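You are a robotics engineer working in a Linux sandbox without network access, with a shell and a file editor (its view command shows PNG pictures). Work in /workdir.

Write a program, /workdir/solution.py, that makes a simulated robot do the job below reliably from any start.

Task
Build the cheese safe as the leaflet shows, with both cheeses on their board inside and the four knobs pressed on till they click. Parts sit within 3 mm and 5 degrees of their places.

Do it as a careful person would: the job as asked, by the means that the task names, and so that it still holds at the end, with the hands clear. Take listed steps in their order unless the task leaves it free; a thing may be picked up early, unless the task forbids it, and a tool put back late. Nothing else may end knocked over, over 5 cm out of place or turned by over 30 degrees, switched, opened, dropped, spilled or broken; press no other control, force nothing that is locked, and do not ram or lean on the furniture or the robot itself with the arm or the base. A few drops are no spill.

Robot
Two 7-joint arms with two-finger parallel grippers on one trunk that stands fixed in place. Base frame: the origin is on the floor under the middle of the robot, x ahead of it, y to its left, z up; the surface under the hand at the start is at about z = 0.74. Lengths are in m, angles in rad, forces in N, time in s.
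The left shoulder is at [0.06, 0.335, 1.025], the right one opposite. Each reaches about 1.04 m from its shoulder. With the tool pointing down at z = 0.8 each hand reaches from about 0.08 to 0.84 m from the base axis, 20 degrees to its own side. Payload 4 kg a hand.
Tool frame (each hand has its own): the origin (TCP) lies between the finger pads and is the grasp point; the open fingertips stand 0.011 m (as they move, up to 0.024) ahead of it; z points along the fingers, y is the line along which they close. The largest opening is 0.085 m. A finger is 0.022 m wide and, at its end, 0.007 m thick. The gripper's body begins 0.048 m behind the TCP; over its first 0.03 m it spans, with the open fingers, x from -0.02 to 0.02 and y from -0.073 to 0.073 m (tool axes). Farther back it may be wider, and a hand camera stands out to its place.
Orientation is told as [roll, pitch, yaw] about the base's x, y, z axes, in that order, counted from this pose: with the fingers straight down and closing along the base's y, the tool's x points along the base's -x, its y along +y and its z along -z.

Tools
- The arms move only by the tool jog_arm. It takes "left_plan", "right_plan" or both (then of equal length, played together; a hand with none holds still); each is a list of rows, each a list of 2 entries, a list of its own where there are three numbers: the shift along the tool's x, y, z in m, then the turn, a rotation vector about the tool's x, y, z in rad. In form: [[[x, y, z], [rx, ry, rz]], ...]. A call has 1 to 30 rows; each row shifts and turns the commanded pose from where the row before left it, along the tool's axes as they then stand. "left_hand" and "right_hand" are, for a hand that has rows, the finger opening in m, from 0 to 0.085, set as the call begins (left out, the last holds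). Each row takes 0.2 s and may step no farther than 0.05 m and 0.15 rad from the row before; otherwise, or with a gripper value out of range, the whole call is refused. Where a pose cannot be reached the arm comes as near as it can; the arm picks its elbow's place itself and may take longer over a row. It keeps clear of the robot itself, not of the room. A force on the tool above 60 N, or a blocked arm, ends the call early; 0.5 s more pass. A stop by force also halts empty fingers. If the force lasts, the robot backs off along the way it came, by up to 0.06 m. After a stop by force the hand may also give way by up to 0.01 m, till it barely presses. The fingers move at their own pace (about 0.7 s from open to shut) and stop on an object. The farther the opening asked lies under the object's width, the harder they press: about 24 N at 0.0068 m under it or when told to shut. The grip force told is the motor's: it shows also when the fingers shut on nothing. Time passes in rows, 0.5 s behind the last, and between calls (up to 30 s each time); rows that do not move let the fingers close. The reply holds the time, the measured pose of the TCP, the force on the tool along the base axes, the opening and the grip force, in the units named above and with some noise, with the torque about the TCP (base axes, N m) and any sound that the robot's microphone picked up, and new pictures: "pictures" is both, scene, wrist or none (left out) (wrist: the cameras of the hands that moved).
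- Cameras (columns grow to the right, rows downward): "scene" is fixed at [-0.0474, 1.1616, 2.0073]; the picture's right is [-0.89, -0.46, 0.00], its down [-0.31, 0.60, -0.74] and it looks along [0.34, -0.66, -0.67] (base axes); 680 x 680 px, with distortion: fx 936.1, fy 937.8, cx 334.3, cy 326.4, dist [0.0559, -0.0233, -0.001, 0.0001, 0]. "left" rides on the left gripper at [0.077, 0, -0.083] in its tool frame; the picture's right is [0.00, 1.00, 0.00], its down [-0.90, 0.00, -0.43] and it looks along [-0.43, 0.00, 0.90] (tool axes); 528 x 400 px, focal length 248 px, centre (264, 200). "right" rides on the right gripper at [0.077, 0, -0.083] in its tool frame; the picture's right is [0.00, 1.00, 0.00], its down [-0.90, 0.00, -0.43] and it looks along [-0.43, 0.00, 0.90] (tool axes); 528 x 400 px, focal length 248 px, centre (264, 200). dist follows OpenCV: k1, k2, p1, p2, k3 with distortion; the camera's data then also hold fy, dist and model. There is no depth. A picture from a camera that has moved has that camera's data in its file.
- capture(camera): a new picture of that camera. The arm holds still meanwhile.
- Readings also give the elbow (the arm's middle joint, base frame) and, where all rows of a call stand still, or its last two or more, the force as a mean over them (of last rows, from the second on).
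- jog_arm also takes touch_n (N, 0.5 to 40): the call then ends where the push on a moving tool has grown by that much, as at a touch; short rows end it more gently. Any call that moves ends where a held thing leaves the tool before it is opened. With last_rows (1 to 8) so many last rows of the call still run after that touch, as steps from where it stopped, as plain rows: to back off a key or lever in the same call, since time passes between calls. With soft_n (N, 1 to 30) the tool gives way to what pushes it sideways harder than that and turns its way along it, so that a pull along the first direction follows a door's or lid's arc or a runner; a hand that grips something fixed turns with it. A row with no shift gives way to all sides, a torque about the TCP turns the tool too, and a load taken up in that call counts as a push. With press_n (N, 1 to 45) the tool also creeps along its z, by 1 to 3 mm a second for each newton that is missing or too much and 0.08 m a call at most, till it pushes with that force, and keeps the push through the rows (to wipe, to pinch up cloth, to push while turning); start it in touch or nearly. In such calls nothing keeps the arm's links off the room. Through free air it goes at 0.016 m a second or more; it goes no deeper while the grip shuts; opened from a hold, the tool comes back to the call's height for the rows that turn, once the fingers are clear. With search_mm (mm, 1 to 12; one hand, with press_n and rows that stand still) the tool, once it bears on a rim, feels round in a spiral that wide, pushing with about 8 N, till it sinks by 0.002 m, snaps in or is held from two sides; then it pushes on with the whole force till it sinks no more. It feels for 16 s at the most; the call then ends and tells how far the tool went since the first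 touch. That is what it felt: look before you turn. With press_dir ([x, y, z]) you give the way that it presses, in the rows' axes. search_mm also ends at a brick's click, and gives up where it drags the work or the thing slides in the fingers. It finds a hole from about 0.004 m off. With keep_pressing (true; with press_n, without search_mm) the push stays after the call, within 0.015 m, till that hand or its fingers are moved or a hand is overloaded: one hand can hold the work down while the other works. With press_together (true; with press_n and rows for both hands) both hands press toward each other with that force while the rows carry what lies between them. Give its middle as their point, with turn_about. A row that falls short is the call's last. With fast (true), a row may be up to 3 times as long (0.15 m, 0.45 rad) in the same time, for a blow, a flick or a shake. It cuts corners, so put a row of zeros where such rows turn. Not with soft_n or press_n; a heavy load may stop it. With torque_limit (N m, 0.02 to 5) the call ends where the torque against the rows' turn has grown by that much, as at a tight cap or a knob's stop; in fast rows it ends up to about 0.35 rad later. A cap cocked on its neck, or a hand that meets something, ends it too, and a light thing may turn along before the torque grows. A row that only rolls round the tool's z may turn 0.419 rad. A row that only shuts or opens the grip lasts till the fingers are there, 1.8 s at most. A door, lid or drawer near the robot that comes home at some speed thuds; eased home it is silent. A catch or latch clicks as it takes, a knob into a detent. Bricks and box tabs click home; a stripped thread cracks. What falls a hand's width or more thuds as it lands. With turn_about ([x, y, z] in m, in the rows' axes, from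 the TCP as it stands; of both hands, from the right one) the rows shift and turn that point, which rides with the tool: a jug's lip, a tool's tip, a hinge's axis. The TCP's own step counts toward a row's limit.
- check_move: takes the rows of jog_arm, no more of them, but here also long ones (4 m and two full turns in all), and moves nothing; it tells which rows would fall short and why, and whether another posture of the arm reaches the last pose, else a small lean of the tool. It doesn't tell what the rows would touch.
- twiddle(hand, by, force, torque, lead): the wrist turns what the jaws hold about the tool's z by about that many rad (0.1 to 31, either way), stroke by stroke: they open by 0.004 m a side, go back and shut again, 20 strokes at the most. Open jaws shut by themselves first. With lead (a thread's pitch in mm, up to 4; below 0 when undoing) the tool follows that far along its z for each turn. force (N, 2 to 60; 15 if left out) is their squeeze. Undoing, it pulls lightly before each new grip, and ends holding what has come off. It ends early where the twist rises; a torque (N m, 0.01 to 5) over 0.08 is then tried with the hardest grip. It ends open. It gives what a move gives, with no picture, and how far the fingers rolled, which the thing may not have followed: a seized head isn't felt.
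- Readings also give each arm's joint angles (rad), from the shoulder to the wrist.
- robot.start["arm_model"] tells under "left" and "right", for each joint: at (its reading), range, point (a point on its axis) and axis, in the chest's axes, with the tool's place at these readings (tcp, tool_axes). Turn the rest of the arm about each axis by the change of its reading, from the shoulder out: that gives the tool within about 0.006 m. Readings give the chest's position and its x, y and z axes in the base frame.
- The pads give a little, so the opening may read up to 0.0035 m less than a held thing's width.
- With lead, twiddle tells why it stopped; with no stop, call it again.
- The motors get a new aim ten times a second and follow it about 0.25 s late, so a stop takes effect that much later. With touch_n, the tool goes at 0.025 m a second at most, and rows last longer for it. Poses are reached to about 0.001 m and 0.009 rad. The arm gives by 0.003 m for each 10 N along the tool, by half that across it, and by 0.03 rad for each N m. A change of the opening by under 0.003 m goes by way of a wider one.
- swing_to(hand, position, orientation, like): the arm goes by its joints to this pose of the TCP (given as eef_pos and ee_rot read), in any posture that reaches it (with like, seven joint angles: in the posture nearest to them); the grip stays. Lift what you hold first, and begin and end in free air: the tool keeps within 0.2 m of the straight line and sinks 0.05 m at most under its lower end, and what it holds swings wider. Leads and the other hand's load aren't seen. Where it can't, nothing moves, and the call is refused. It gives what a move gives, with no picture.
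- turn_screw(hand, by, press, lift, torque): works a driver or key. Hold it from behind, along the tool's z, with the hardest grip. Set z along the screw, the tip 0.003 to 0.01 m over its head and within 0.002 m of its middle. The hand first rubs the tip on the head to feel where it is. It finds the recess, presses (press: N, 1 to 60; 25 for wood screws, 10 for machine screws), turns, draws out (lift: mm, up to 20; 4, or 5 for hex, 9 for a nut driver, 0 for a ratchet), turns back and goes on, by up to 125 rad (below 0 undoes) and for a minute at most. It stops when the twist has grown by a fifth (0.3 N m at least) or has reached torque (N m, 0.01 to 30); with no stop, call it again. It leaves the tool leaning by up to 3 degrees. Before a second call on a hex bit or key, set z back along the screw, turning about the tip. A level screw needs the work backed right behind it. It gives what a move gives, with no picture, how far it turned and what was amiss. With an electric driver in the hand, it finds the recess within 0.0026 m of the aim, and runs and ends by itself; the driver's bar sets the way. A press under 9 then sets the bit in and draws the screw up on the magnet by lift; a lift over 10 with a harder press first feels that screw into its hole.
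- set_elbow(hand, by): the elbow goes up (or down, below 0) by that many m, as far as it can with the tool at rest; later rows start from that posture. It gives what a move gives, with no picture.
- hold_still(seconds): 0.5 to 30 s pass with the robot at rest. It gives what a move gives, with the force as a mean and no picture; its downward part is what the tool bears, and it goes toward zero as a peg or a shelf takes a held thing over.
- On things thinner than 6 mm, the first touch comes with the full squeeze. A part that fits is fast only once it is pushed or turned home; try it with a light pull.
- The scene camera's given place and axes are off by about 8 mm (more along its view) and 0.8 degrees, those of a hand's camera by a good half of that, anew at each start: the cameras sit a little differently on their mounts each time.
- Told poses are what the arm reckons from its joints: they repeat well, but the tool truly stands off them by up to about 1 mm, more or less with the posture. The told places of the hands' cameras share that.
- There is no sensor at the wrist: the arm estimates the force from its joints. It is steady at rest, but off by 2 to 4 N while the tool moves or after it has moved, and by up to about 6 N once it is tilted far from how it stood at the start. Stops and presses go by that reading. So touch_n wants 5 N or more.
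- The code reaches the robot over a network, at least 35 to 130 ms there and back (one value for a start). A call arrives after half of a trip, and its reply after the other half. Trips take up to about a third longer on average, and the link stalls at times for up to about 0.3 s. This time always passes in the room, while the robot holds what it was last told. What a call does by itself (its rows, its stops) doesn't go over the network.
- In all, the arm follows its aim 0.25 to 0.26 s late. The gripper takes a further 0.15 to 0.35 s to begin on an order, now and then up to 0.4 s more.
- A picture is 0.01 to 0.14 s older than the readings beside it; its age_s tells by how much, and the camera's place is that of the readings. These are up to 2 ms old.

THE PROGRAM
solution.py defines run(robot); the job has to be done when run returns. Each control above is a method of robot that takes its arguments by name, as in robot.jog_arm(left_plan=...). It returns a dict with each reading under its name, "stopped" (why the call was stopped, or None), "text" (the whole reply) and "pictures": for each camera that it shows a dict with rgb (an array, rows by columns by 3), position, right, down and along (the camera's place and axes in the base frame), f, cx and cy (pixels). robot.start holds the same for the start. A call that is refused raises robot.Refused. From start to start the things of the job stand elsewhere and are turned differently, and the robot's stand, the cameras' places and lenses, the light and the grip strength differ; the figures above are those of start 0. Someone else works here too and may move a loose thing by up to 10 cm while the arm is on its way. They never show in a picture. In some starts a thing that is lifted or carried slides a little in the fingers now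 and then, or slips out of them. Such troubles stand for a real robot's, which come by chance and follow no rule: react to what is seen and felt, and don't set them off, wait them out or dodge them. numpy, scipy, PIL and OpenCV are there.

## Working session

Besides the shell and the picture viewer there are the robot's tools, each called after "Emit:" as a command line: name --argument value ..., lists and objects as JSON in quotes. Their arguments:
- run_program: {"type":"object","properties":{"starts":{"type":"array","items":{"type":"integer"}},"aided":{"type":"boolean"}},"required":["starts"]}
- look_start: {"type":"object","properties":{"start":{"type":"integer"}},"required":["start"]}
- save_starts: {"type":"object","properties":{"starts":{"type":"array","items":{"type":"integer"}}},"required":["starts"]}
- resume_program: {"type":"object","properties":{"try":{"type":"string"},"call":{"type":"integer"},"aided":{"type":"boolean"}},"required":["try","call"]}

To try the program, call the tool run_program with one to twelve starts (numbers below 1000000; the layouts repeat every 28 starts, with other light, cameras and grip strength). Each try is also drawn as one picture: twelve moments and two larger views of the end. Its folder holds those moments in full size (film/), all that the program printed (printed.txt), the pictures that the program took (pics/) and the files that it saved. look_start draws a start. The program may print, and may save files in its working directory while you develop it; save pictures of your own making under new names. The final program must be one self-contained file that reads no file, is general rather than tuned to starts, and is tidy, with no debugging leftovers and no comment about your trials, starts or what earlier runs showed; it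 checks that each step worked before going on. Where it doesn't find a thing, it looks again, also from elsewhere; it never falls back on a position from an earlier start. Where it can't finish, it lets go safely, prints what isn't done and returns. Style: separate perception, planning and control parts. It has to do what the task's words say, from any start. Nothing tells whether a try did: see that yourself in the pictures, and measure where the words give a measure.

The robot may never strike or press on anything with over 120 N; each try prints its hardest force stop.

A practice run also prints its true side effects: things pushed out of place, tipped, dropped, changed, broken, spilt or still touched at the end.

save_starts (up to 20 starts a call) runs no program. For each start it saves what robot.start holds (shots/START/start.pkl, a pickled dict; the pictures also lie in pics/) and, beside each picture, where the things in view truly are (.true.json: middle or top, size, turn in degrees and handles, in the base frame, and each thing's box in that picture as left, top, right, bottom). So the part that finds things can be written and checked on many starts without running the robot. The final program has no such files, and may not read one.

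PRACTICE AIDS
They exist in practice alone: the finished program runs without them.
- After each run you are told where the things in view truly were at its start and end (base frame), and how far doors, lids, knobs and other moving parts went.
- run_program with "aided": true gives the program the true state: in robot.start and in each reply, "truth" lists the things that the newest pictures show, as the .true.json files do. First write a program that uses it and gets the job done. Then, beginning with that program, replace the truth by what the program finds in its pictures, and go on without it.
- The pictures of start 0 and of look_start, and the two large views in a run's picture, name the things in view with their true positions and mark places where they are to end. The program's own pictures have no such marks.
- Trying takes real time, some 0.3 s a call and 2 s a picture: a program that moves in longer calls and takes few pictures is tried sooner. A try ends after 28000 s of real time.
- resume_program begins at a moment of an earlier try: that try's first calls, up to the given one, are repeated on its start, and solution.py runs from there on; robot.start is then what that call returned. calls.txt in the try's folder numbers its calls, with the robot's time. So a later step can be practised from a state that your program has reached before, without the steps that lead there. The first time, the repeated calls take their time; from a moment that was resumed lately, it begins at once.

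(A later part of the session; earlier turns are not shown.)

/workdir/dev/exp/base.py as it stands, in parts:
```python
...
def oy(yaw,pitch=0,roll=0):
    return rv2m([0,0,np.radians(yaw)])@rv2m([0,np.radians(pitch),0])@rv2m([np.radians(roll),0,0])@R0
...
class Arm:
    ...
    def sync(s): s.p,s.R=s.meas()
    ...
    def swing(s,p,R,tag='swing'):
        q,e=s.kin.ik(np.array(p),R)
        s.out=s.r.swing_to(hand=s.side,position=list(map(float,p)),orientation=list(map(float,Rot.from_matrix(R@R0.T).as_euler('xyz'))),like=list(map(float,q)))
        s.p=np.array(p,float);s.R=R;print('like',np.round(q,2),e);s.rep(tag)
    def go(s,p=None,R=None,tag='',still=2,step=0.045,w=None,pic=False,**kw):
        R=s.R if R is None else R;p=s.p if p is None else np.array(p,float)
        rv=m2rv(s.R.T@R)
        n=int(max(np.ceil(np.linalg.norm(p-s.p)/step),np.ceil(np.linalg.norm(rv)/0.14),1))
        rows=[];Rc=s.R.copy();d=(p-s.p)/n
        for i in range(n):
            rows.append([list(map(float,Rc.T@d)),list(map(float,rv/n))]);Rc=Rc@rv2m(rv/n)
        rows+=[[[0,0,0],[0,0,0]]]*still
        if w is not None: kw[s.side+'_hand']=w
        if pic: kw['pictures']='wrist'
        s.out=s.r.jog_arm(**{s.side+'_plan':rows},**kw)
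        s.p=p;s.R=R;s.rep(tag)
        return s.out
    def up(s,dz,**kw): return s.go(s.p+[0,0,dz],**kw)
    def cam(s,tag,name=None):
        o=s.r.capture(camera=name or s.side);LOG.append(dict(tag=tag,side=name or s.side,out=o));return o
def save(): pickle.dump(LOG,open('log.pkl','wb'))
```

```bash
cd /workdir/runs/005_start0; ls; head -75 printed.txt | cut -c1-210
```

```text
calls.txt
film
film.png
log.pkl
pics
printed.txt
solution.py
like [-0.2   0.11  0.    1.74 -0.    1.3   0.21] 2.4606456961625683e-07
swing l t7.3 [0.4  0.4  1.05] err [-0.2 -0.1 -0.2] [ 0. -3.  2.] q [-0.22  0.1  -0.01  1.74  0.    1.3   0.2 ] F [1.3, 0.4, 0.0] w 0.0853 0.1  []
like [ 0.38  0.53 -0.01  1.65  0.    0.97 -0.39] 9.674743426318474e-08
swing r t16.3 [ 0.496 -0.152  0.9  ] err [-0.3  0.  -0.2] [-2.  3.  4.] q [ 0.37  0.53 -0.02  1.64  0.01  0.97 -0.39] F [-0.3, -0.1, 0.3] w 0.0853 0.0  []
still r t17.4 [ 0.496 -0.152  0.9  ] err [-0.4  0.1 -0.2] [-2.  4.  6.] q [ 0.37  0.53 -0.02  1.64  0.01  0.97 -0.39] F [-0.2, -0.1, 0.3] w 0.0853 0.0  []
still r t18.6 [ 0.496 -0.152  0.9  ] err [-0.4  0.1 -0.2] [-2.  4.  6.] q [ 0.37  0.53 -0.02  1.64  0.01  0.97 -0.39] F [-0.2, -0.1, 0.3] w 0.0853 0.0  []
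still r t19.7 [ 0.496 -0.152  0.9  ] err [-0.4  0.1 -0.2] [-2.  4.  6.] q [ 0.37  0.53 -0.02  1.64  0.01  0.97 -0.39] F [-0.3, 0.0, 0.3] w 0.0853 0.0  []
tiny r t20.6 [ 0.4962 -0.1518  0.9   ] err [0.2 0.3 0. ] [-2.  4.  6.] q [ 0.37  0.53 -0.02  1.64  0.01  0.97 -0.39] F [-0.1, 0.1, 0.0] w 0.0853 0.1  []
tiny r t21.6 [ 0.4964 -0.1516  0.9   ] err [0.  0.1 0. ] [-2.  4.  6.] q [ 0.37  0.53 -0.02  1.64  0.01  0.97 -0.39] F [-0.2, 0.1, 0.1] w 0.0853 0.1  []
tiny r t22.5 [ 0.4966 -0.1514  0.9   ] err [-0.2 -0.1  0. ] [-2.  4.  6.] q [ 0.37  0.53 -0.02  1.64  0.01  0.97 -0.39] F [-0.3, 0.0, -0.1] w 0.0853 0.1  []
tiny r t23.5 [ 0.4968 -0.1512  0.9   ] err [-0.4 -0.4  0. ] [-2.  4.  6.] q [ 0.37  0.53 -0.02  1.64  0.01  0.97 -0.39] F [-0.2, 0.0, 0.0] w 0.0853 0.0  []
tiny r t24.4 [ 0.497 -0.151  0.9  ] err [ 0.5 -0.1  0.1] [-2.  4.  6.] q [ 0.37  0.54 -0.02  1.64  0.01  0.98 -0.39] F [-0.2, 0.3, -0.2] w 0.0853 0.2  []
tiny r t25.3 [ 0.4965 -0.1515  0.9   ] err [0.3 0.2 0.3] [-2.  4.  6.] q [ 0.37  0.53 -0.02  1.64  0.01  0.97 -0.39] F [-0.2, 0.4, -0.1] w 0.0853 0.1  []
tiny r t26.3 [ 0.496 -0.152  0.9  ] err [-0.4 -0.1 -0.1] [-2.  4.  6.] q [ 0.37  0.53 -0.02  1.64  0.01  0.97 -0.39] F [-0.1, 0.6, -0.1] w 0.0853 0.0  []
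tiny r t27.2 [ 0.498 -0.15   0.9  ] err [-0.4  0.2  0.3] [-2.  4.  6.] q [ 0.38  0.54 -0.02  1.63  0.01  0.98 -0.39] F [-0.4, 0.8, 0.1] w 0.0853 0.0  []
tiny r t28.2 [ 0.496 -0.152  0.9  ] err [-0.3 -0.2 -0.1] [-2.  4.  6.] q [ 0.37  0.53 -0.02  1.64  0.01  0.97 -0.39] F [0.2, 0.9, 0.3] w 0.0853 0.1  []
base r t29.3 [ 0.496 -0.152  0.9  ] err [-0.2 -0.1 -0.1] [-2.  4.  6.] q [ 0.37  0.53 -0.02  1.64  0.01  0.97 -0.39] F [0.2, 0.8, 0.1] w 0.0853 0.0  []
base r t31.4 [ 0.496 -0.152  0.9  ] err [-0.4  0.  -0.1] [-3.  0. -0.] q [ 0.51  0.53  0.19  1.65 -0.11  0.97 -1.07] F [-0.4, 1.2, 0.1] w 0.0853 0.0  []
base r t33.6 [ 0.496 -0.152  0.9  ] err [-0.5  0.2 -0.6] [ 2. -2.  1.] q [ 0.64  0.54  0.39  1.66 -0.24  0.98 -1.74] F [-0.1, 1.5, 0.5] w 0.0853 0.0  []
base r t35.8 [ 0.496 -0.152  0.9  ] err [-0.1 -0.2 -0.1] [ 1. -4.  2.] q [ 0.77  0.57  0.59  1.67 -0.36  1.01 -2.41] F [0.0, 0.5, 0.2] w 0.0853 0.1  []
 r t39.1 [ 0.496 -0.152  0.9  ] err [ 0.   0.2 -0.2] [-1.  4. -3.] q [ 0.51  0.53  0.19  1.65 -0.11  0.98 -1.07] F [-0.5, 0.6, -0.2] w 0.0853 0.0  []
base r t42.5 [ 0.496 -0.152  0.9  ] err [-0.2 -0.2 -0.5] [0. 0. 2.] q [ 0.24  0.55 -0.22  1.64  0.14  0.97  0.28] F [-0.8, -0.1, 0.0] w 0.0853 0.1  []
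base r t44.6 [ 0.496 -0.152  0.9  ] err [-0.4 -0.1 -0.3] [-2. -3. -3.] q [ 0.11  0.57 -0.42  1.64  0.27  0.99  0.94] F [-0.1, 1.0, 0.0] w 0.0853 0.1  []
base r t46.8 [ 0.496 -0.152  0.9  ] err [ 0.2 -0.4 -0.3] [-3. -3. -4.] q [-0.01  0.62 -0.63  1.63  0.41  1.03  1.61] F [0.0, 0.3, 0.1] w 0.0853 0.0  []
base r t48.9 [ 0.496 -0.152  0.9  ] err [-0.4  0.2 -0.2] [-1. -2.  2.] q [-0.12  0.68 -0.83  1.63  0.56  1.08  2.27] F [-0.7, 1.0, 0.0] w 0.0853 0.0  []
 r t52.3 [ 0.496 -0.152  0.9  ] err [0.7 0.  0. ] [-2.  2.  2.] q [ 0.11  0.57 -0.42  1.63  0.27  1.    0.95] F [-0.5, 0.7, -0.1] w 0.0853 0.0  []
base r t55.6 [ 0.496 -0.152  0.98 ] err [-0.4  0.2 -0.1] [5. 1. 3.] q [ 0.65  0.22  0.15  1.95  0.3   0.61 -0.71] F [-1.0, -1.9, -1.0] w 0.0853 0.1  []
base r t57.8 [ 0.546 -0.152  0.9  ] err [ 0.  -0.2 -0.2] [2. 2. 1.] q [ 0.3   0.87  0.02  1.04 -0.11  1.57 -0.26] F [0.1, 2.4, 0.7] w 0.0853 0.0  []
base r t59.5 [ 0.496 -0.132  0.88 ] err [-0.4  0.3 -0.3] [ 0.  2. -4.] q [ 0.76  0.75  0.21  1.42  0.23  1.25 -0.7 ] F [-0.7, 1.4, -1.5] w 0.0853 0.0  []
base r t61.9 [ 0.496 -0.172  0.9  ] err [ 0.   0.3 -0.2] [-1.  3.  2.] q [-0.08  0.52 -0.21  1.79 -0.44  0.85  0.2 ] F [0.9, -0.2, 1.8] w 0.0853 0.1  []
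base r t63.6 [ 0.526 -0.152  0.81 ] err [0.  0.3 0.1] [-2.  2. -4.] q [ 0.42  0.72  0.09  1.64 -0.08  0.79 -0.3 ] F [0.4, -0.1, -1.0] w 0.0853 0.1  []
base r t65.1 [ 0.44  -0.202  0.8  ] err [-0.6 -0.6  0.3] [-2.  2. -4.] q [ 0.38  0.58  0.08  1.99 -0.08  0.57 -0.25] F [0.0, 0.8, -0.1] w 0.0853 0.1  []
base r t67.0 [ 0.476 -0.152  0.805] err [-0.5 -0.5  0. ] [-3.  0. -0.] q [ 0.27  0.97 -0.07  1.25 -0.1   1.42 -0.28] F [-0.6, 1.4, 1.4] w 0.0853 0.0  []
 r t68.9 [ 0.496 -0.152  0.87 ] err [-0.9 -0.5 -0.2] [ 2.  2. -4.] q [ 0.38  0.57 -0.01  1.69  0.    0.88 -0.39] F [-1.1, -0.2, -0.3] w 0.0853 0.1  []
shut r t70.9 [ 0.496 -0.152  0.8  ] err [-0.6 -0.4  0. ] [ 0.  7. -4.] q [ 0.38  0.69 -0.    1.74  0.    0.71 -0.39] F [-0.4, 0.4, -0.1] w 0.0 14.3  []
touch base r t72.1 [ 0.496 -0.152  0.77 ] err [-0.3 -0.2 22.9] [ 0.  7. -4.] q [ 0.38  0.7  -0.    1.75  0.    0.7  -0.39] F [-0.9, 0.1, 0.2] w 0.0 14.5 stopped in row 1 (right hand): the force on the tool chan
time: 72.1
left_eef_pos: [0.3999, 0.3998, 1.0497]
left_ee_rot: [0.0, 0.003, -3.14]
left_force: [1.2, -0.1, -0.1]
left_moment: [0.08, 0.06, 0.2]
left_width: 0.0853
left_finger_force: 0.1
left_joint angles: [-0.22, 0.103, -0.014, 1.738, 0.0, 1.297, 0.204]
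left_elbow: [0.1008, 0.3452, 1.4429]
right_eef_pos: [0.4957, -0.1522, 0.7929]
right_ee_rot: [0.0, -0.007, 3.138]
right_force: [-0.9, 0.1, 0.2]
right_moment: [-0.08, -0.24, 0.09]
right_width: 0.0
right_finger_force: 14.5
right_joint angles: [0.38, 0.705, -0.005, 1.747, 0.0, 0.695, -0.387]
right_elbow: [0.315, -0.234, 1.3449]
right joints allow a turn about the tool's z of: [3.665, -4.363]
chest position: [0.0, 0.0001, 1.0247]
chest axes: [[1.0, 0.0, 0.0], [0.0, 1.0, 0.0], [0.0, 0.0, 1.0]]
stopped in row 1 (right hand): the force on the tool changed by as much as was asked; the commanded pose now lies on the row's line, as far along as the tool got
after r t73.2 [ 0.496 -0.152  0.77 ] err [-0.3 -0.2 22.9] [ 0.  7. -4.] q [ 0.38  0.7  -0.    1.75  0.    0.7  -0.39] F [-0.9, 0.1, 0.2] w 0.0 14.1  []
after r t74.4 [ 0.496 -0.152  0.77 ] err [-0.3 -0.2 22.9] [ 0.  7. -4.] q [ 0.38  0.7  -0.    1.75  0.    0.7  -0.39] F [-0.9, 0.1, 0.2] w 0.0 14.0  []
up r t75.5 [ 0.4957 -0.1522  0.8029] err [ 0.   0.  -0.3] [-0. -2.  0.] q [ 0.38  0.69 -0.    1.74  0.    0.72 -0.39] F [-1.1, 0.3, -0.1] w 0.0 14.6  []
up r t77.1 [ 0.4957 -0.1522  0.9029] err [-0.2  0.1  0. ] [-0. -2.  0.] q [ 0.38  0.53 -0.01  1.64  0.    0.98 -0.39] F [-0.4, 0.0, 0.1] w 0.0 14.6  []
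 r t79.0 [ 0.45 -0.33  0.9 ] err [ 0.1 -0.5 -0.1] [ 4. -7.  2.] q [ 0.01  0.37  0.02  1.92 -0.02  0.85  0.02] F [-0.3, 1.8, -0.2] w 0.0 14.8  []
 r t80.6 [ 0.45 -0.33  0.78] err [ 0.9  0.2 -0.2] [ 4. -7.  2.] q [ 0.    0.62  0.02  2.04 -0.03  0.49  0.03] F [-0.6, 0.4, 0.2] w 0.0 15.1  []
touch table r t82.2 [ 0.45 -0.33  0.74] err [ 0.8  0.2 23.9] [ 4. -7.  2.] q [ 0.    0.66  0.01  2.05 -0.03  0.44  0.03] F [-0.6, 0.7, 1.2] w 0.0 14.6 stopped in row 1 (right hand): the force on the tool change
 r t83.3 [ 0.4508 -0.3298  0.7649] err [ 0.  -0.1  0.3] [0. 0. 0.] q [ 0.    0.65  0.01  2.04 -0.03  0.44  0.03] F [-0.6, 1.0, -0.1] w 0.0 14.4  []
 r t84.5 [ 0.4508 -0.3298  0.7659] err [ 0.1 -0.1  0. ] [0. 0. 0.] q [ 0.    0.65  0.01  2.04 -0.03  0.45  0.03] F [-0.7, 0.6, -0.2] w 0.0 14.5  []
 r t85.6 [ 0.4508 -0.3298  0.7669] err [0.1 0.  0.2] [0. 0. 0.] q [ 0.    0.65  0.01  2.04 -0.03  0.45  0.03] F [-0.6, 0.4, -0.3] w 0.0 14.3  []
 r t87.3 [ 0.45 -0.33  0.92] err [0.2 0.  0.6] [-4. -6. -0.] q [ 0.02  0.34  0.03  1.89 -0.01  0.91  0.01] F [-0.4, 1.0, -0.1] w 0.0853 0.0  []
 r t89.9 [ 0.63 -0.07  0.92] err [-0.7  0.6 -0.9] [-4. -4. -0.] q [ 0.43  0.86  0.01  0.94 -0.    1.34 -0.43] F [-0.4, 1.2, -0.5] w 0.0853 0.1  []
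board r t91.4 [ 0.62 -0.07  0.83] err [-0.7  0.1 -1.4] [-5.  1.  0.] q [ 0.44  0.92  0.01  1.11 -0.    1.11 -0.43] F [-1.1, 0.9, 0.0] w 0.0853 0.0  []
board r t94.8 [ 0.64 -0.07  0.85] err [-0.3 -0.1 -1.3] [-4.  2. -0.] q [ 0.28  0.98 -0.35  0.97  0.3   1.24  0.99] F [-0.6, 0.3, 0.5] w 0.0853 0.1  []
board r t97.3 [ 0.66 -0.07  0.85] err [-0.6  0.  -0.6] [-6.  3.  3.] q [ 0.37  0.92 -0.38  1.19  0.73  1.03  1.66] F [-1.2, -0.6, -0.6] w 0.0853 0.0  []
 r t99.9 [ 0.6  -0.07  0.92] err [-0.7  0.3 -0.6] [-3.  3.  2.] q [ 0.29  0.82 -0.35  1.06  0.26  1.3   0.96] F [0.0, 0.8, -0.5] w 0.0853 0.1  []
panels r t102.2 [ 0.62 -0.38  0.92] err [ 0.3 -0.6  0.9] [-3.  3.  4.] q [-0.27  0.73 -0.36  1.24  0.26  1.22  1.48] F [-1.1, 0.4, 0.5] w 0.0853 0.0  []
panels r t105.5 [ 0.62 -0.38  0.9 ] err [0.6 0.2 0.1] [-4.  5.  1.] q [-0.07  0.72  0.03  1.28 -0.02  1.15  0.1 ] F [-0.7, 0.1, 1.1] w 0.0853 0.0  []
```

```bash
cd /workdir/dev; cat > util.py <<'E'
import pickle,numpy as np,cv2
def shots(run):
    L=pickle.load(open(f'/workdir/runs/{run}/log.pkl','rb'));out=[]
    for e in L:
        for k,p in (e['out'].get('pictures') or {}).items():
            out.append(dict(tag=e['tag'],side=k,pic=p,out=e['out']))
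    return out
def show(ims,name='a',cols=2,scale=1,gamma=0.8,labels=None):
    o=[]
    for i,im in enumerate(ims):
        im=(255*(im/255.)**gamma).astype(np.uint8)
        im=cv2.resize(np.ascontiguousarray(im[...,::-1]),None,fx=scale,fy=scale,interpolation=cv2.INTER_CUBIC)
        cv2.putText(im,str(labels[i] if labels is not None else i),(4,18),0,0.6,(0,0,255),2);o.append(im)
    H=max(x.shape[0] for x in o);W=max(x.shape[1] for x in o)
    o=[cv2.copyMakeBorder(x,0,H-x.shape[0],0,W-x.shape[1],0) for x in o]
    while len(o)%cols:o.append(o[0]*0)
    cv2.imwrite(f'/workdir/dev/{name}.png',np.vstack([np.hstack(o[i:i+cols]) for i in range(0,len(o),cols)]))
E
python3 - <<'E'
from util import *
S=shots('005_start0')
print([(i,s['tag']) for i,s in enumerate(S)])
idx=[13,14,15,16,18,20,23,32,34]
show([S[i]['pic']['rgb'] for i in idx],cols=3,scale=1.25,labels=idx)
E
```

```text
[(0, 'base'), (1, 'base'), (2, 'base'), (3, 'base'), (4, 'base'), (5, 'base'), (6, 'base'), (7, 'base'), (8, 'base'), (9, 'base'), (10, 'base'), (11, 'base'), (12, 'base'), (13, 'base'), (14, 'base'), (15, 'shut'), (16, 'board'), (17, 'board'), (18, 'board'), (19, 'panels'), (20, 'panels'), (21, 'panels'), (22, 'panels'), (23, 'cheese'), (24, 'roof'), (25, 'roof'), (26, 'roof'), (27, 'roof'), (28, 'roof'), (29, 'roof'), (30, 'roof'), (31, 'roof'), (32, 'roof'), (33, 'posts'), (34, 'posts'), (35, 'posts'), (36, 'posts'), (37, 'posts'), (38, 'base'), (39, 'base'), (40, 'base'), (41, 'base'), (42, 'base')]
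```

View /workdir/dev/a.png

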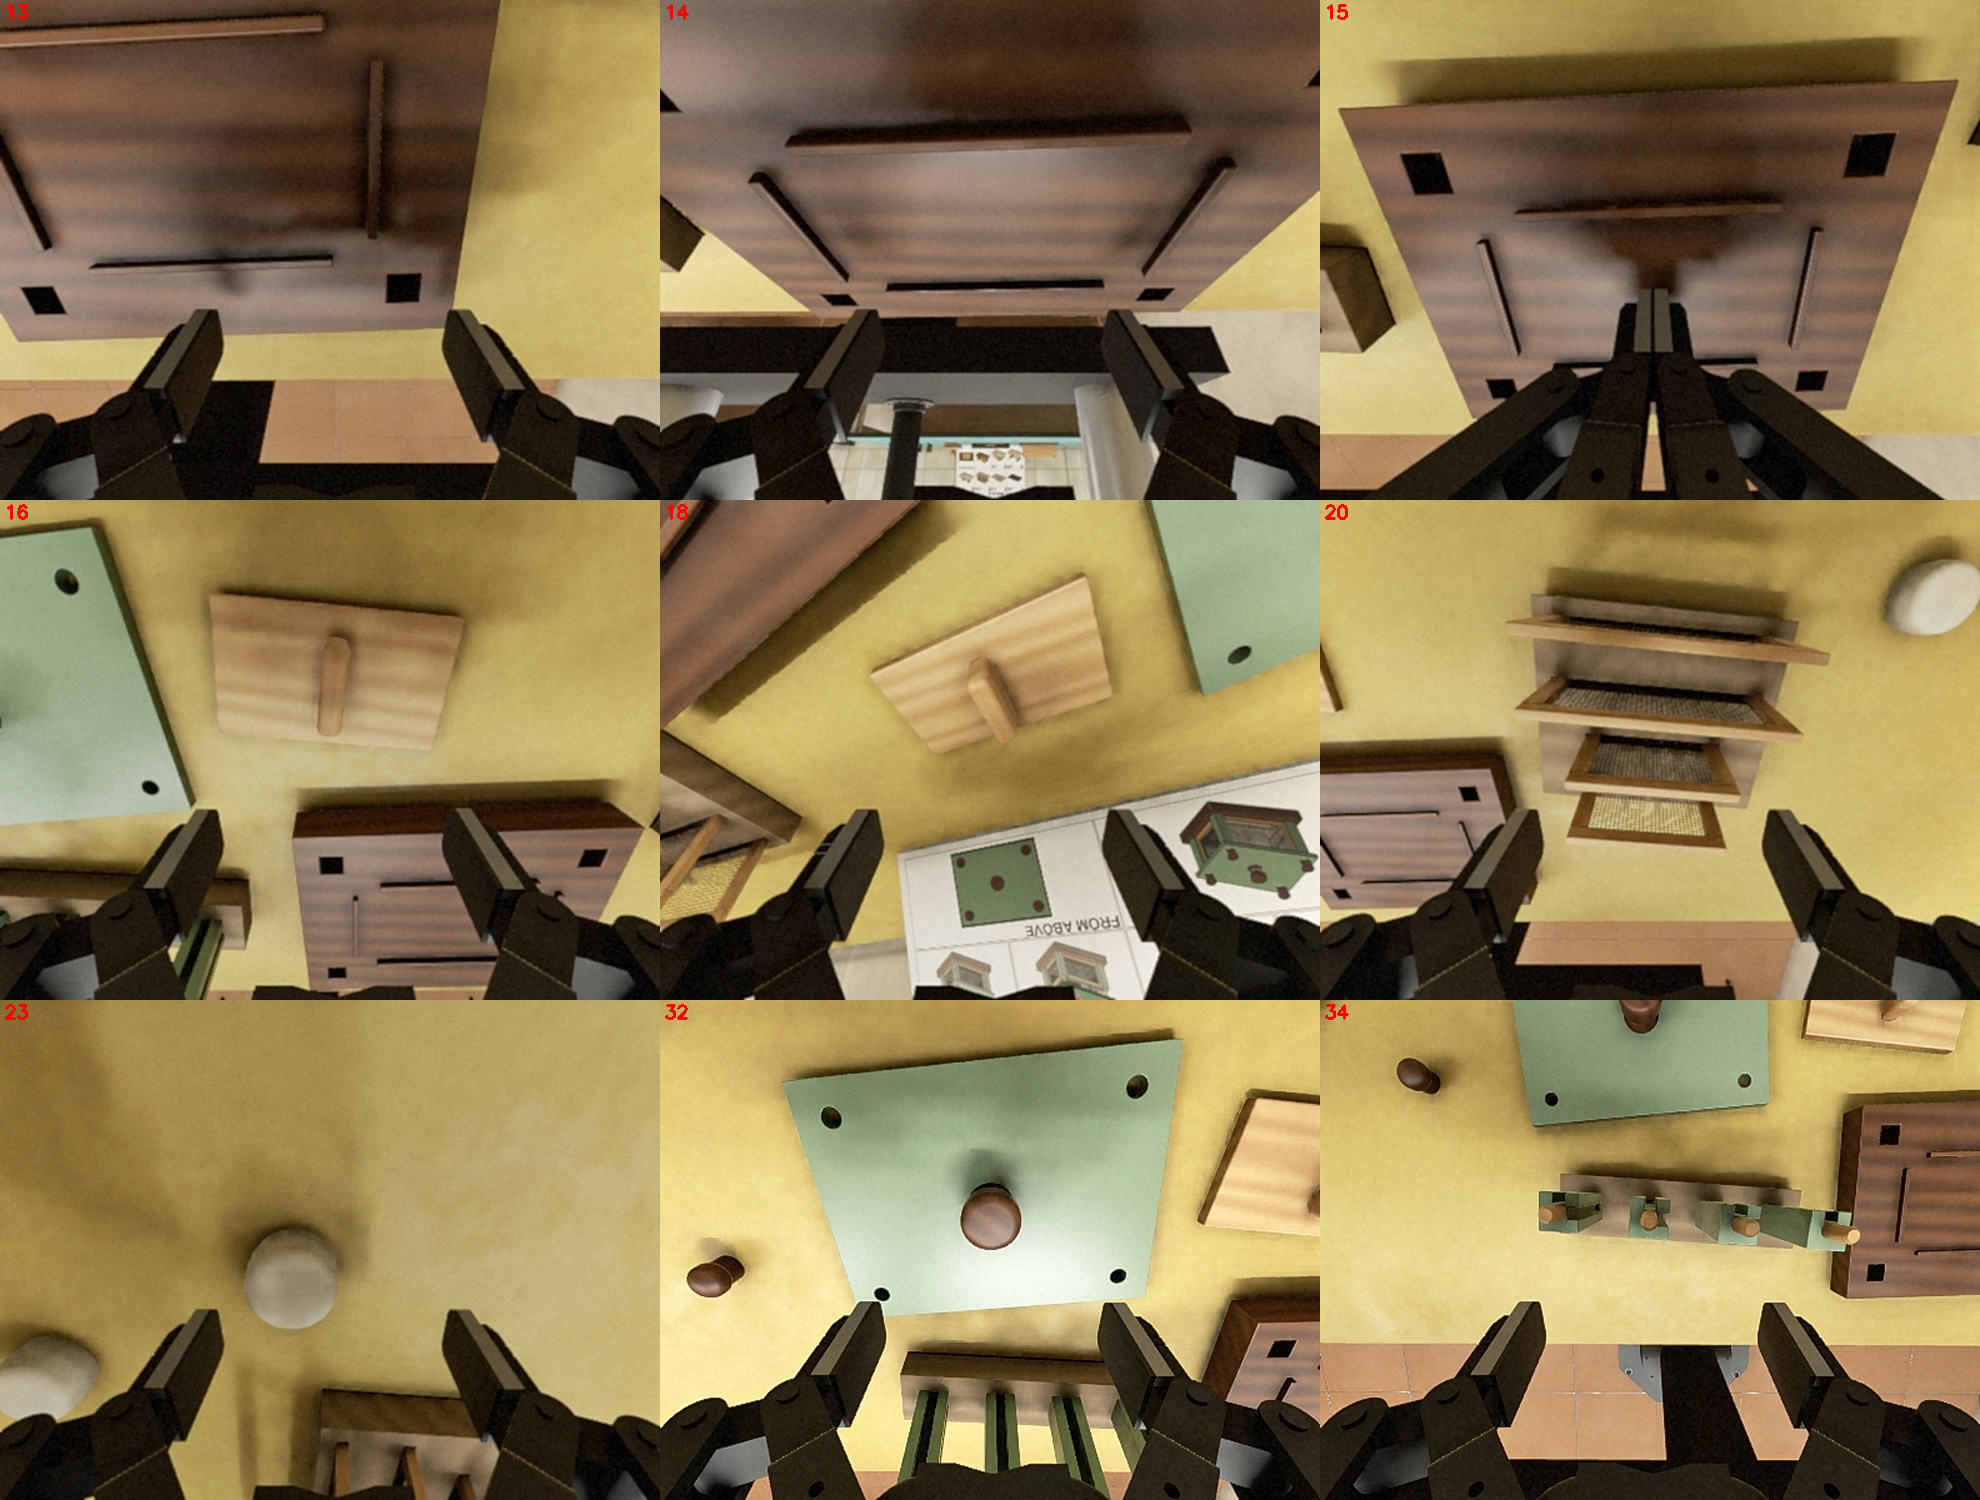

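```bash
cd /workdir/dev; cat > fitdev.py <<'E'
import numpy as np,cv2
from scipy.spatial.transform import Rotation as Rot
from scipy.optimize import least_squares
from scipy import ndimage as ndi
from util import *
def rv2m(v): return Rot.from_rotvec(v).as_matrix()
def campose(pic,c):
    R=np.array([pic['right'],pic['down'],pic['along']]).T
    u,_,vt=np.linalg.svd(R);R=u@vt
    return np.array(pic['position'])+R@c[:3],R@rv2m(c[3:6])
def proj(pic,c,P):
    t,R=campose(pic,c);X=(P-t)@R;x=X[:,:2]/X[:,2:]
    r2=(x**2).sum(1)[:,None]
    return x*(1+c[7]*r2)*pic['f']*(1+c[6])+[pic['cx']-0.5,pic['cy']-0.5],X[:,2]
def seg(a,b,n):
    s=(np.arange(n)+0.5)/n*0.9+0.05;a=np.array(a,float);b=np.array(b,float)
    return np.hstack([a+s[:,None]*(b-a),np.tile((b-a)/np.linalg.norm(b-a),(n,1))])
def rect(cx,cy,w,h,z,n):
    c=[(cx-w/2,cy-h/2,z),(cx+w/2,cy-h/2,z),(cx+w/2,cy+h/2,z),(cx-w/2,cy+h/2,z)]
    return np.vstack([seg(c[i],c[(i+1)%4],n) for i in range(4)])
def circ(cx,cy,r,z,n):
    a=np.arange(n)*2*np.pi/n
    return np.c_[cx+r*np.cos(a),cy+r*np.sin(a),z+0*a,-np.sin(a),np.cos(a),0*a]
def place(E,x,y,yaw):
    R=rv2m([0,0,yaw]);return np.c_[E[:,:3]@R.T+[x,y,0],E[:,3:]@R.T]
def measure(pic,c,E,k,mask=None):
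    uv,z=proj(pic,c,E[:,:3]);uv2,_=proj(pic,c,E[:,:3]+1e-4*E[:,3:]);t=uv2-uv;t/=np.linalg.norm(t,axis=1)[:,None];n=np.c_[-t[:,1],t[:,0]]
    im=pic['rgb'].astype(np.float32)
    s=np.arange(-k-1,k+1.01,0.5)
    pr=0
    for a in (-1,0,1):
        q=uv[:,None]+s[None,:,None]*n[:,None]+a*t[:,None]
        pr=pr+cv2.remap(im,q[...,0].astype(np.float32),q[...,1].astype(np.float32),cv2.INTER_CUBIC,borderMode=cv2.BORDER_REPLICATE)/3
    g=np.linalg.norm(ndi.gaussian_filter1d(pr,1.4,axis=1,order=1),axis=2)*2
    w=g*np.exp(-0.5*(s/(k*0.8))**2);w[:,:1]=0;w[:,-1:]=0
    pk=np.zeros_like(g,bool);pk[:,1:-1]=(g[:,1:-1]>=g[:,:-2])&(g[:,1:-1]>g[:,2:])
    i=np.clip((w*pk).argmax(1),1,len(s)-2);r=np.arange(len(i))
    a,b,d=g[r,i-1],g[r,i],g[r,i+1];off=s[i]+0.5*np.clip(0.5*(a-d)/(a-2*b+d-1e-9),-1,1)
    ok=pk[r,i]&(b>6)&(z>0.02)&(uv[:,0]>3)&(uv[:,0]<524)&(uv[:,1]>3)&(uv[:,1]<396)
    if mask is not None:
        ok&=~mask[np.clip(uv[:,1].astype(int),0,399),np.clip(uv[:,0].astype(int),0,527)]
    return uv+off[:,None]*n,n,ok
def handmask():
    m=np.zeros((400,528),np.uint8)
    p=np.array([(0,305),(85,300),(100,290),(140,232),(186,232),(186,300),(165,350),(165,362),(264,362),(264,400),(0,400)])
    cv2.fillPoly(m,[p],1);m|=m[:,::-1];return m>0
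def fit(views,model,x0,free,c0,cfree,ks=(10,6,4,2.5,2),verbose=True,mask=None):
    x=dict(x0);c=np.array(c0,float);mask=handmask() if mask is None else mask
    for k in ks:
        M=[measure(v,c,model(x,campose(v,c)[0]),k,mask) for v in views]
        def unpack(p):
            xx=dict(x);cc=c.copy()
            for i,f in enumerate(free): xx[f]=p[i]
            cc[cfree]=p[len(free):];return xx,cc
        def res(p,split=False):
            xx,cc=unpack(p);o=[]
            for v,(m,n,ok) in zip(views,M):
                E=model(xx,campose(v,c)[0]);o.append(((proj(v,cc,E[:,:3])[0]-m)*n).sum(1)[ok])
            return o if split else np.concatenate(o)
        r=least_squares(res,np.r_[[x[f] for f in free],c[cfree]],loss='cauchy',f_scale=k/5,x_scale=1e-3)
        rs=res(r.x,True);x,c=unpack(r.x)
    if verbose:
        print({f:round(x[f]*1e3,2) for f in free},'cam',np.round(c*1e3,2));print('med',[(len(a),round(float(np.median(abs(a))),2)) if len(a) else None for a in rs])
    return x,c
def overlay(pic,c,E,scale=3,crop=None):
    im=cv2.resize(pic['rgb'],None,fx=scale,fy=scale,interpolation=cv2.INTER_CUBIC)
    uv,z=proj(pic,c,E[:,:3])
    for u in uv[z>0]: cv2.circle(im,tuple(np.round(((u+0.5)*scale-0.5)*16).astype(int).tolist()),10,(0,255,255),-1,cv2.LINE_AA,4)
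    if crop: im=im[crop[1]*scale:crop[3]*scale,crop[0]*scale:crop[2]*scale]
    return im
def rectify(pic,c,x0,y0,yaw,z,w,h,res):
    u,v=np.meshgrid(np.arange(-w/2,w/2,res)+res/2,-(np.arange(-h/2,h/2,res)+res/2))
    P=np.c_[u.ravel(),v.ravel(),0*u.ravel()+z]@rv2m([0,0,yaw]).T+[x0,y0,0]
    uv,_=proj(pic,c,P);uv=uv.reshape(*u.shape,2).astype(np.float32)
    return cv2.remap(pic['rgb'],uv[...,0],uv[...,1],cv2.INTER_CUBIC)
E
cat > m1.py <<'E'
from fitdev import *
import pickle
S=shots('005_start0')
def base(x,C=None):
    E=[rect(0,0,x['L'],x['W'],x['z'],20)]+[rect(a*x['hx'],b*x['hy'],x['h'],x['h'],x['z'],5) for a in(-1,1) for b in (-1,1)]
    return place(np.vstack(E),x['x'],x['y'],x['yaw'])
def roof(x,C=None):
    E=[rect(0,0,x['L'],x['W'],x['z'],20)]+[circ(a*x['hx'],b*x['hy'],x['r'],x['z'],16) for a in(-1,1) for b in (-1,1)]
    return place(np.vstack(E),x['x'],x['y'],x['yaw'])
if __name__=='__main__':
    V=[S[i]['pic'] for i in range(15)]
    x0=dict(x=0.496,y=-0.152,yaw=np.radians(-88),L=0.206,W=0.158,z=0.769,hx=0.080,hy=0.056,h=0.0145)
    x,c=fit(V[:13],base,x0,['x','y','yaw'],np.zeros(8),[0,1,2,3,4,5],ks=(14,12,10,8))
    x1,cR=fit(V,base,x,list(x0),c,list(range(6)))
    x2,c2=fit(V,base,x1,list(x0),cR,list(range(8)))
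    for v in V: 
        xx,_=fit([v],base,x1,['x','y','z','yaw'],cR,[],ks=(2,2),verbose=False);print(np.round([1e3*(xx[k]-x1[k]) for k in ['x','y','z','yaw']],2),end=' ')
    print()
    V=[S[i]['pic'] for i in range(24,33)]
    r0=dict(x=0.643,y=0.126,yaw=np.radians(-85),L=0.2,W=0.15,z=0.748,hx=0.080,hy=0.056,r=0.005)
    x,c=fit(V,roof,r0,['x','y','yaw'],np.zeros(8),[0,1,2,3,4,5],ks=(14,12,10,8))
    xr,cL=fit(V,roof,x,list(r0),c,list(range(6)))
    fit(V,roof,xr,list(r0),cL,list(range(8)))
    xl,_=fit([S[i]['pic'] for i in range(38,43)],base,x1,list(x0),cL,[])
    pickle.dump(dict(cL=cL,cR=cR,base=x1,roof=xr),open('cal0.pkl','wb'))
E
time python3 m1.py
```

```text
{'x': np.float64(496.81), 'y': np.float64(-151.53), 'yaw': np.float64(-1535.92)} cam [-0.36 -0.93 -0.87  0.23 -4.84  0.24  0.    0.  ]
med [(151, 0.22), (159, 0.14), (157, 0.29), (159, 0.13), (159, 0.17), (157, 0.22), (159, 0.26), (147, 0.2), (148, 0.28), (160, 0.17), (133, 0.26), (141, 0.23), (98, 0.31)]
{'x': np.float64(496.79), 'y': np.float64(-151.51), 'yaw': np.float64(-1535.85), 'L': np.float64(205.57), 'W': np.float64(157.58), 'z': np.float64(768.64), 'hx': np.float64(79.98), 'hy': np.float64(55.85), 'h': np.float64(14.46)} cam [-0.49 -0.52 -0.27  2.46 -4.3   0.19  0.    0.  ]
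med [(151, 0.18), (159, 0.17), (153, 0.26), (159, 0.12), (159, 0.17), (156, 0.18), (159, 0.17), (147, 0.16), (148, 0.13), (160, 0.16), (133, 0.19), (141, 0.15), (97, 0.25), (70, 0.21), (58, 0.47)]
{'x': np.float64(496.79), 'y': np.float64(-151.52), 'yaw': np.float64(-1535.63), 'L': np.float64(205.77), 'W': np.float64(157.77), 'z': np.float64(768.63), 'hx': np.float64(80.07), 'hy': np.float64(55.92), 'h': np.float64(14.46)} cam [-0.49 -0.46 -0.46  2.71 -4.29 -0.06 -0.87  2.39]
med [(151, 0.18), (159, 0.17), (153, 0.26), (159, 0.13), (159, 0.17), (156, 0.18), (159, 0.17), (147, 0.15), (148, 0.13), (160, 0.16), (133, 0.18), (141, 0.17), (97, 0.21), (70, 0.23), (58, 0.44)]
[-0.22  0.11 -0.07  0.39] [-0.01  0.05  0.28  0.52] [ 0.21 -0.32  0.29 -0.15] [-0.07 -0.06  0.11 -0.21] [0.2  0.09 0.11 0.11] [ 0.08  0.06  0.35 -0.13] [ 0.07 -0.01 -0.41 -0.2 ] [ 0.03  0.02 -0.21  0.23] [-0.12 -0.04 -0.23  0.53] [-0.33  0.05  0.03  0.29] [ 0.07 -0.01 -0.09 -0.62] [ 0.12 -0.26  0.18  0.93] [-0.4  -0.08 -0.1   0.88] [ 0.25 -0.1   0.1  -1.02] [-0.91 -0.08 -0.25  0.41] 
{'x': np.float64(643.75), 'y': np.float64(127.43), 'yaw': np.float64(-1471.5)} cam [-1.28  0.42 -2.98 -2.08  1.88 -8.43  0.    0.  ]
med [(144, 0.2), (143, 0.14), (144, 0.12), (144, 0.16), (144, 0.14), (144, 0.14), (144, 0.17), (124, 0.31), (126, 0.18)]
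{'x': np.float64(643.68), 'y': np.float64(127.41), 'yaw': np.float64(-1471.66), 'L': np.float64(199.77), 'W': np.float64(150.01), 'z': np.float64(749.41), 'hx': np.float64(80.14), 'hy': np.float64(56.09), 'r': np.float64(5.28)} cam [-1.22  1.06 -4.16 -1.77  1.68 -8.24  0.    0.  ]
med [(144, 0.12), (143, 0.08), (144, 0.09), (144, 0.11), (144, 0.12), (144, 0.07), (144, 0.11), (123, 0.08), (126, 0.15)]
{'x': np.float64(643.68), 'y': np.float64(127.41), 'yaw': np.float64(-1471.66), 'L': np.float64(199.84), 'W': np.float64(150.06), 'z': np.float64(749.35), 'hx': np.float64(80.17), 'hy': np.float64(56.11), 'r': np.float64(5.28)} cam [-1.23  1.01 -4.09 -1.85  1.73 -8.23 -0.65  0.72]
med [(144, 0.13), (143, 0.08), (144, 0.08), (144, 0.11), (144, 0.12), (144, 0.07), (144, 0.1), (123, 0.09), (126, 0.14)]
{'x': np.float64(497.81), 'y': np.float64(-151.09), 'yaw': np.float64(-1529.97), 'L': np.float64(205.62), 'W': np.float64(157.58), 'z': np.float64(768.75), 'hx': np.float64(79.95), 'hy': np.float64(55.9), 'h': np.float64(14.96)} cam [-1.22  1.06 -4.16 -1.77  1.68 -8.24  0.    0.  ]
med [(160, 0.25), (160, 0.11), (141, 0.15), (156, 0.17), (156, 0.19)]
real	0m14.817s
user	0m22.400s
sys	0m0.186s
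```

```bash
cd /workdir/dev; cat > exp/e2.py <<'E'
def look(at,frm_dir,dist,up=(0,0,1)):
    """tool pose whose camera looks at `at` along frm_dir, picture-down toward the floor"""
    a=np.array(frm_dir,float);a/=np.linalg.norm(a);r=np.cross(a,up);r/=np.linalg.norm(r);d=np.cross(a,r)
    Rc=np.array([r,d,a]).T;Rt=np.array([[0,1,0],[-0.9,0,-0.43],[-0.43,0,0.9]]).T
    Rt/=np.linalg.norm(Rt,axis=0);R=Rc@Rt.T
    return np.array(at)-a*dist-R@[0.077,0,-0.083],R
def run(robot):
  try:
    L=Arm(robot,'left');R=Arm(robot,'right')
    L.swing([0.45,0.30,1.0],oy(180))
    R.swing([0.50,-0.35,1.0],oy(180))
    # cheese grip force
    c=np.array([0.7005,-0.565,0])
    R.go(c+[0,0,0.9]);R.go(c+[0,0,0.762],w=0.06)
    for w in [0.050,0.046,0.0445,0.0435,0.0425]: R.go(w=w,still=6,tag='cheese %g'%w)
    R.go(c+[0,0,0.80],pic=True,tag='cheese held');R.go(c+[0,0,0.762]);R.go(w=0.07,still=4);R.go(c+[0,0,0.95])
    # post
    c=np.array([0.4838,0.0202,0])
    L.go(c+[0,0,0.92],oy(86),w=0.045,pic=True,tag='over post')
    L.go(c+[0,0,0.848],pic=True,tag='at post')
    L.go(w=0.0,still=6,pic=True,tag='post grip')
    L.go(c+[0,0,0.90],step=0.01,pic=True,tag='post up')
    L.go([0.5,0.02,1.0],oy(86),pic=True,tag='post up')
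    p,Q=look([0.5,0.02,0.935],[0,1,-0.0],0.19);R.swing(p+[0,-0.05,0.05],Q);R.go(p,Q,pic=True,tag='post side')
    L.go(R=oy(176));R.cam('post side')
    L.go(R=oy(266));R.cam('post side')
    L.go([0.5,0.0,1.03]);R.cam('post side')
    L.go([0.5,0.0,0.97]);R.cam('post side')
    L.go([0.5,0.07,0.97],oy(266,0,0));L.go([0.5,0.07,0.97],oy(266,60,0));R.cam('post bottom')
    L.go([0.5,0.07,1.0],oy(176));L.go(c+[0,0.03,0.97],oy(86),pic=True,tag='empty rack');L.go(c+[0,0,0.90])
    L.go(c+[0,0,0.875]);L.go(c+[0,0,0.845],touch_n=8,still=0,tag='back');L.sync();L.go(w=0.045,still=4);L.up(0.1)
    # knob
    c=np.array([0.6535,0.400,0])
    L.go(c+[0,0,0.92],oy(180),w=0.06);L.go(c+[0,0,0.80],pic=True,tag='knob');L.go(c+[0,0,0.772],pic=True,tag='knob')
    L.go(w=0.0,still=6,pic=True,tag='knob grip');L.go(c+[0,0,0.93],pic=True,tag='knob held')
    L.go([0.5,0.0,0.955],oy(180));R.cam('knob side')
    L.go([0.5,0.0,0.955],oy(270));R.cam('knob side')
    L.go([0.5,0.02,0.955],oy(270,65));R.cam('knob bottom')
    L.go([0.5,0.1,0.955],oy(270));L.go(c+[0,0,0.93],oy(180));L.go(c+[0,0,0.772]);L.go(w=0.06,still=4);L.up(0.2)
    # panel
    R.go(R.p+[0,-0.1,0.05]);R.swing([0.55,-0.38,1.0],oy(85))
    c=np.array([0.5615,-0.377,0])
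    R.go(c+[0,0,0.90],w=0.028,pic=True,tag='over panel');R.go(c+[0,0,0.845],pic=True,tag='at panel');R.go(w=0.0,still=6,pic=True,tag='panel grip')
    R.go(c+[0,0,0.89],step=0.01,pic=True,tag='panel up');R.go(c+[-0.02,0,0.98],pic=True,tag='panel up')
    R.go([0.5,-0.05,1.0],oy(180),pic=True,tag='panel up')
    p,Q=look([0.5,-0.05,0.95],[0,-1,-0.0],0.2);L.swing(p+[0,0.05,0.05],Q);L.go(p,Q,pic=True,tag='panel side')
    R.go([0.5,-0.08,1.0],oy(90));L.cam('panel edge')
  finally: save()
E
cat exp/base.py exp/e2.py > ../solution.py
cat > m2.py <<'E'
from m1 import *
K=pickle.load(open('cal0.pkl','rb'));b=K['base'];cR=K['cR'];cL=K['cL']
ims=[rectify(S[8]['pic'],cR,b['x'],b['y'],b['yaw'],0.774,0.22,0.17,0.00025),
rectify(S[16]['pic'],cR,0.6605,-0.07,np.radians(85),0.748,0.22,0.17,0.00025),
rectify(S[34]['pic'],cL,0.4885,0.095,np.radians(-94),0.853,0.22,0.17,0.00025),
rectify(S[20]['pic'],cR,0.6215,-0.382,np.radians(-95),0.836,0.22,0.17,0.00025)]
for im in ims:
    for i in range(-10,11):
        cv2.line(im,(440+40*i,335),(440+40*i,345),(255,0,255));cv2.line(im,(435,340+40*i),(445,340+40*i),(255,0,255))
show(ims)
E
python3 m2.py
```

```text
(no output)
```

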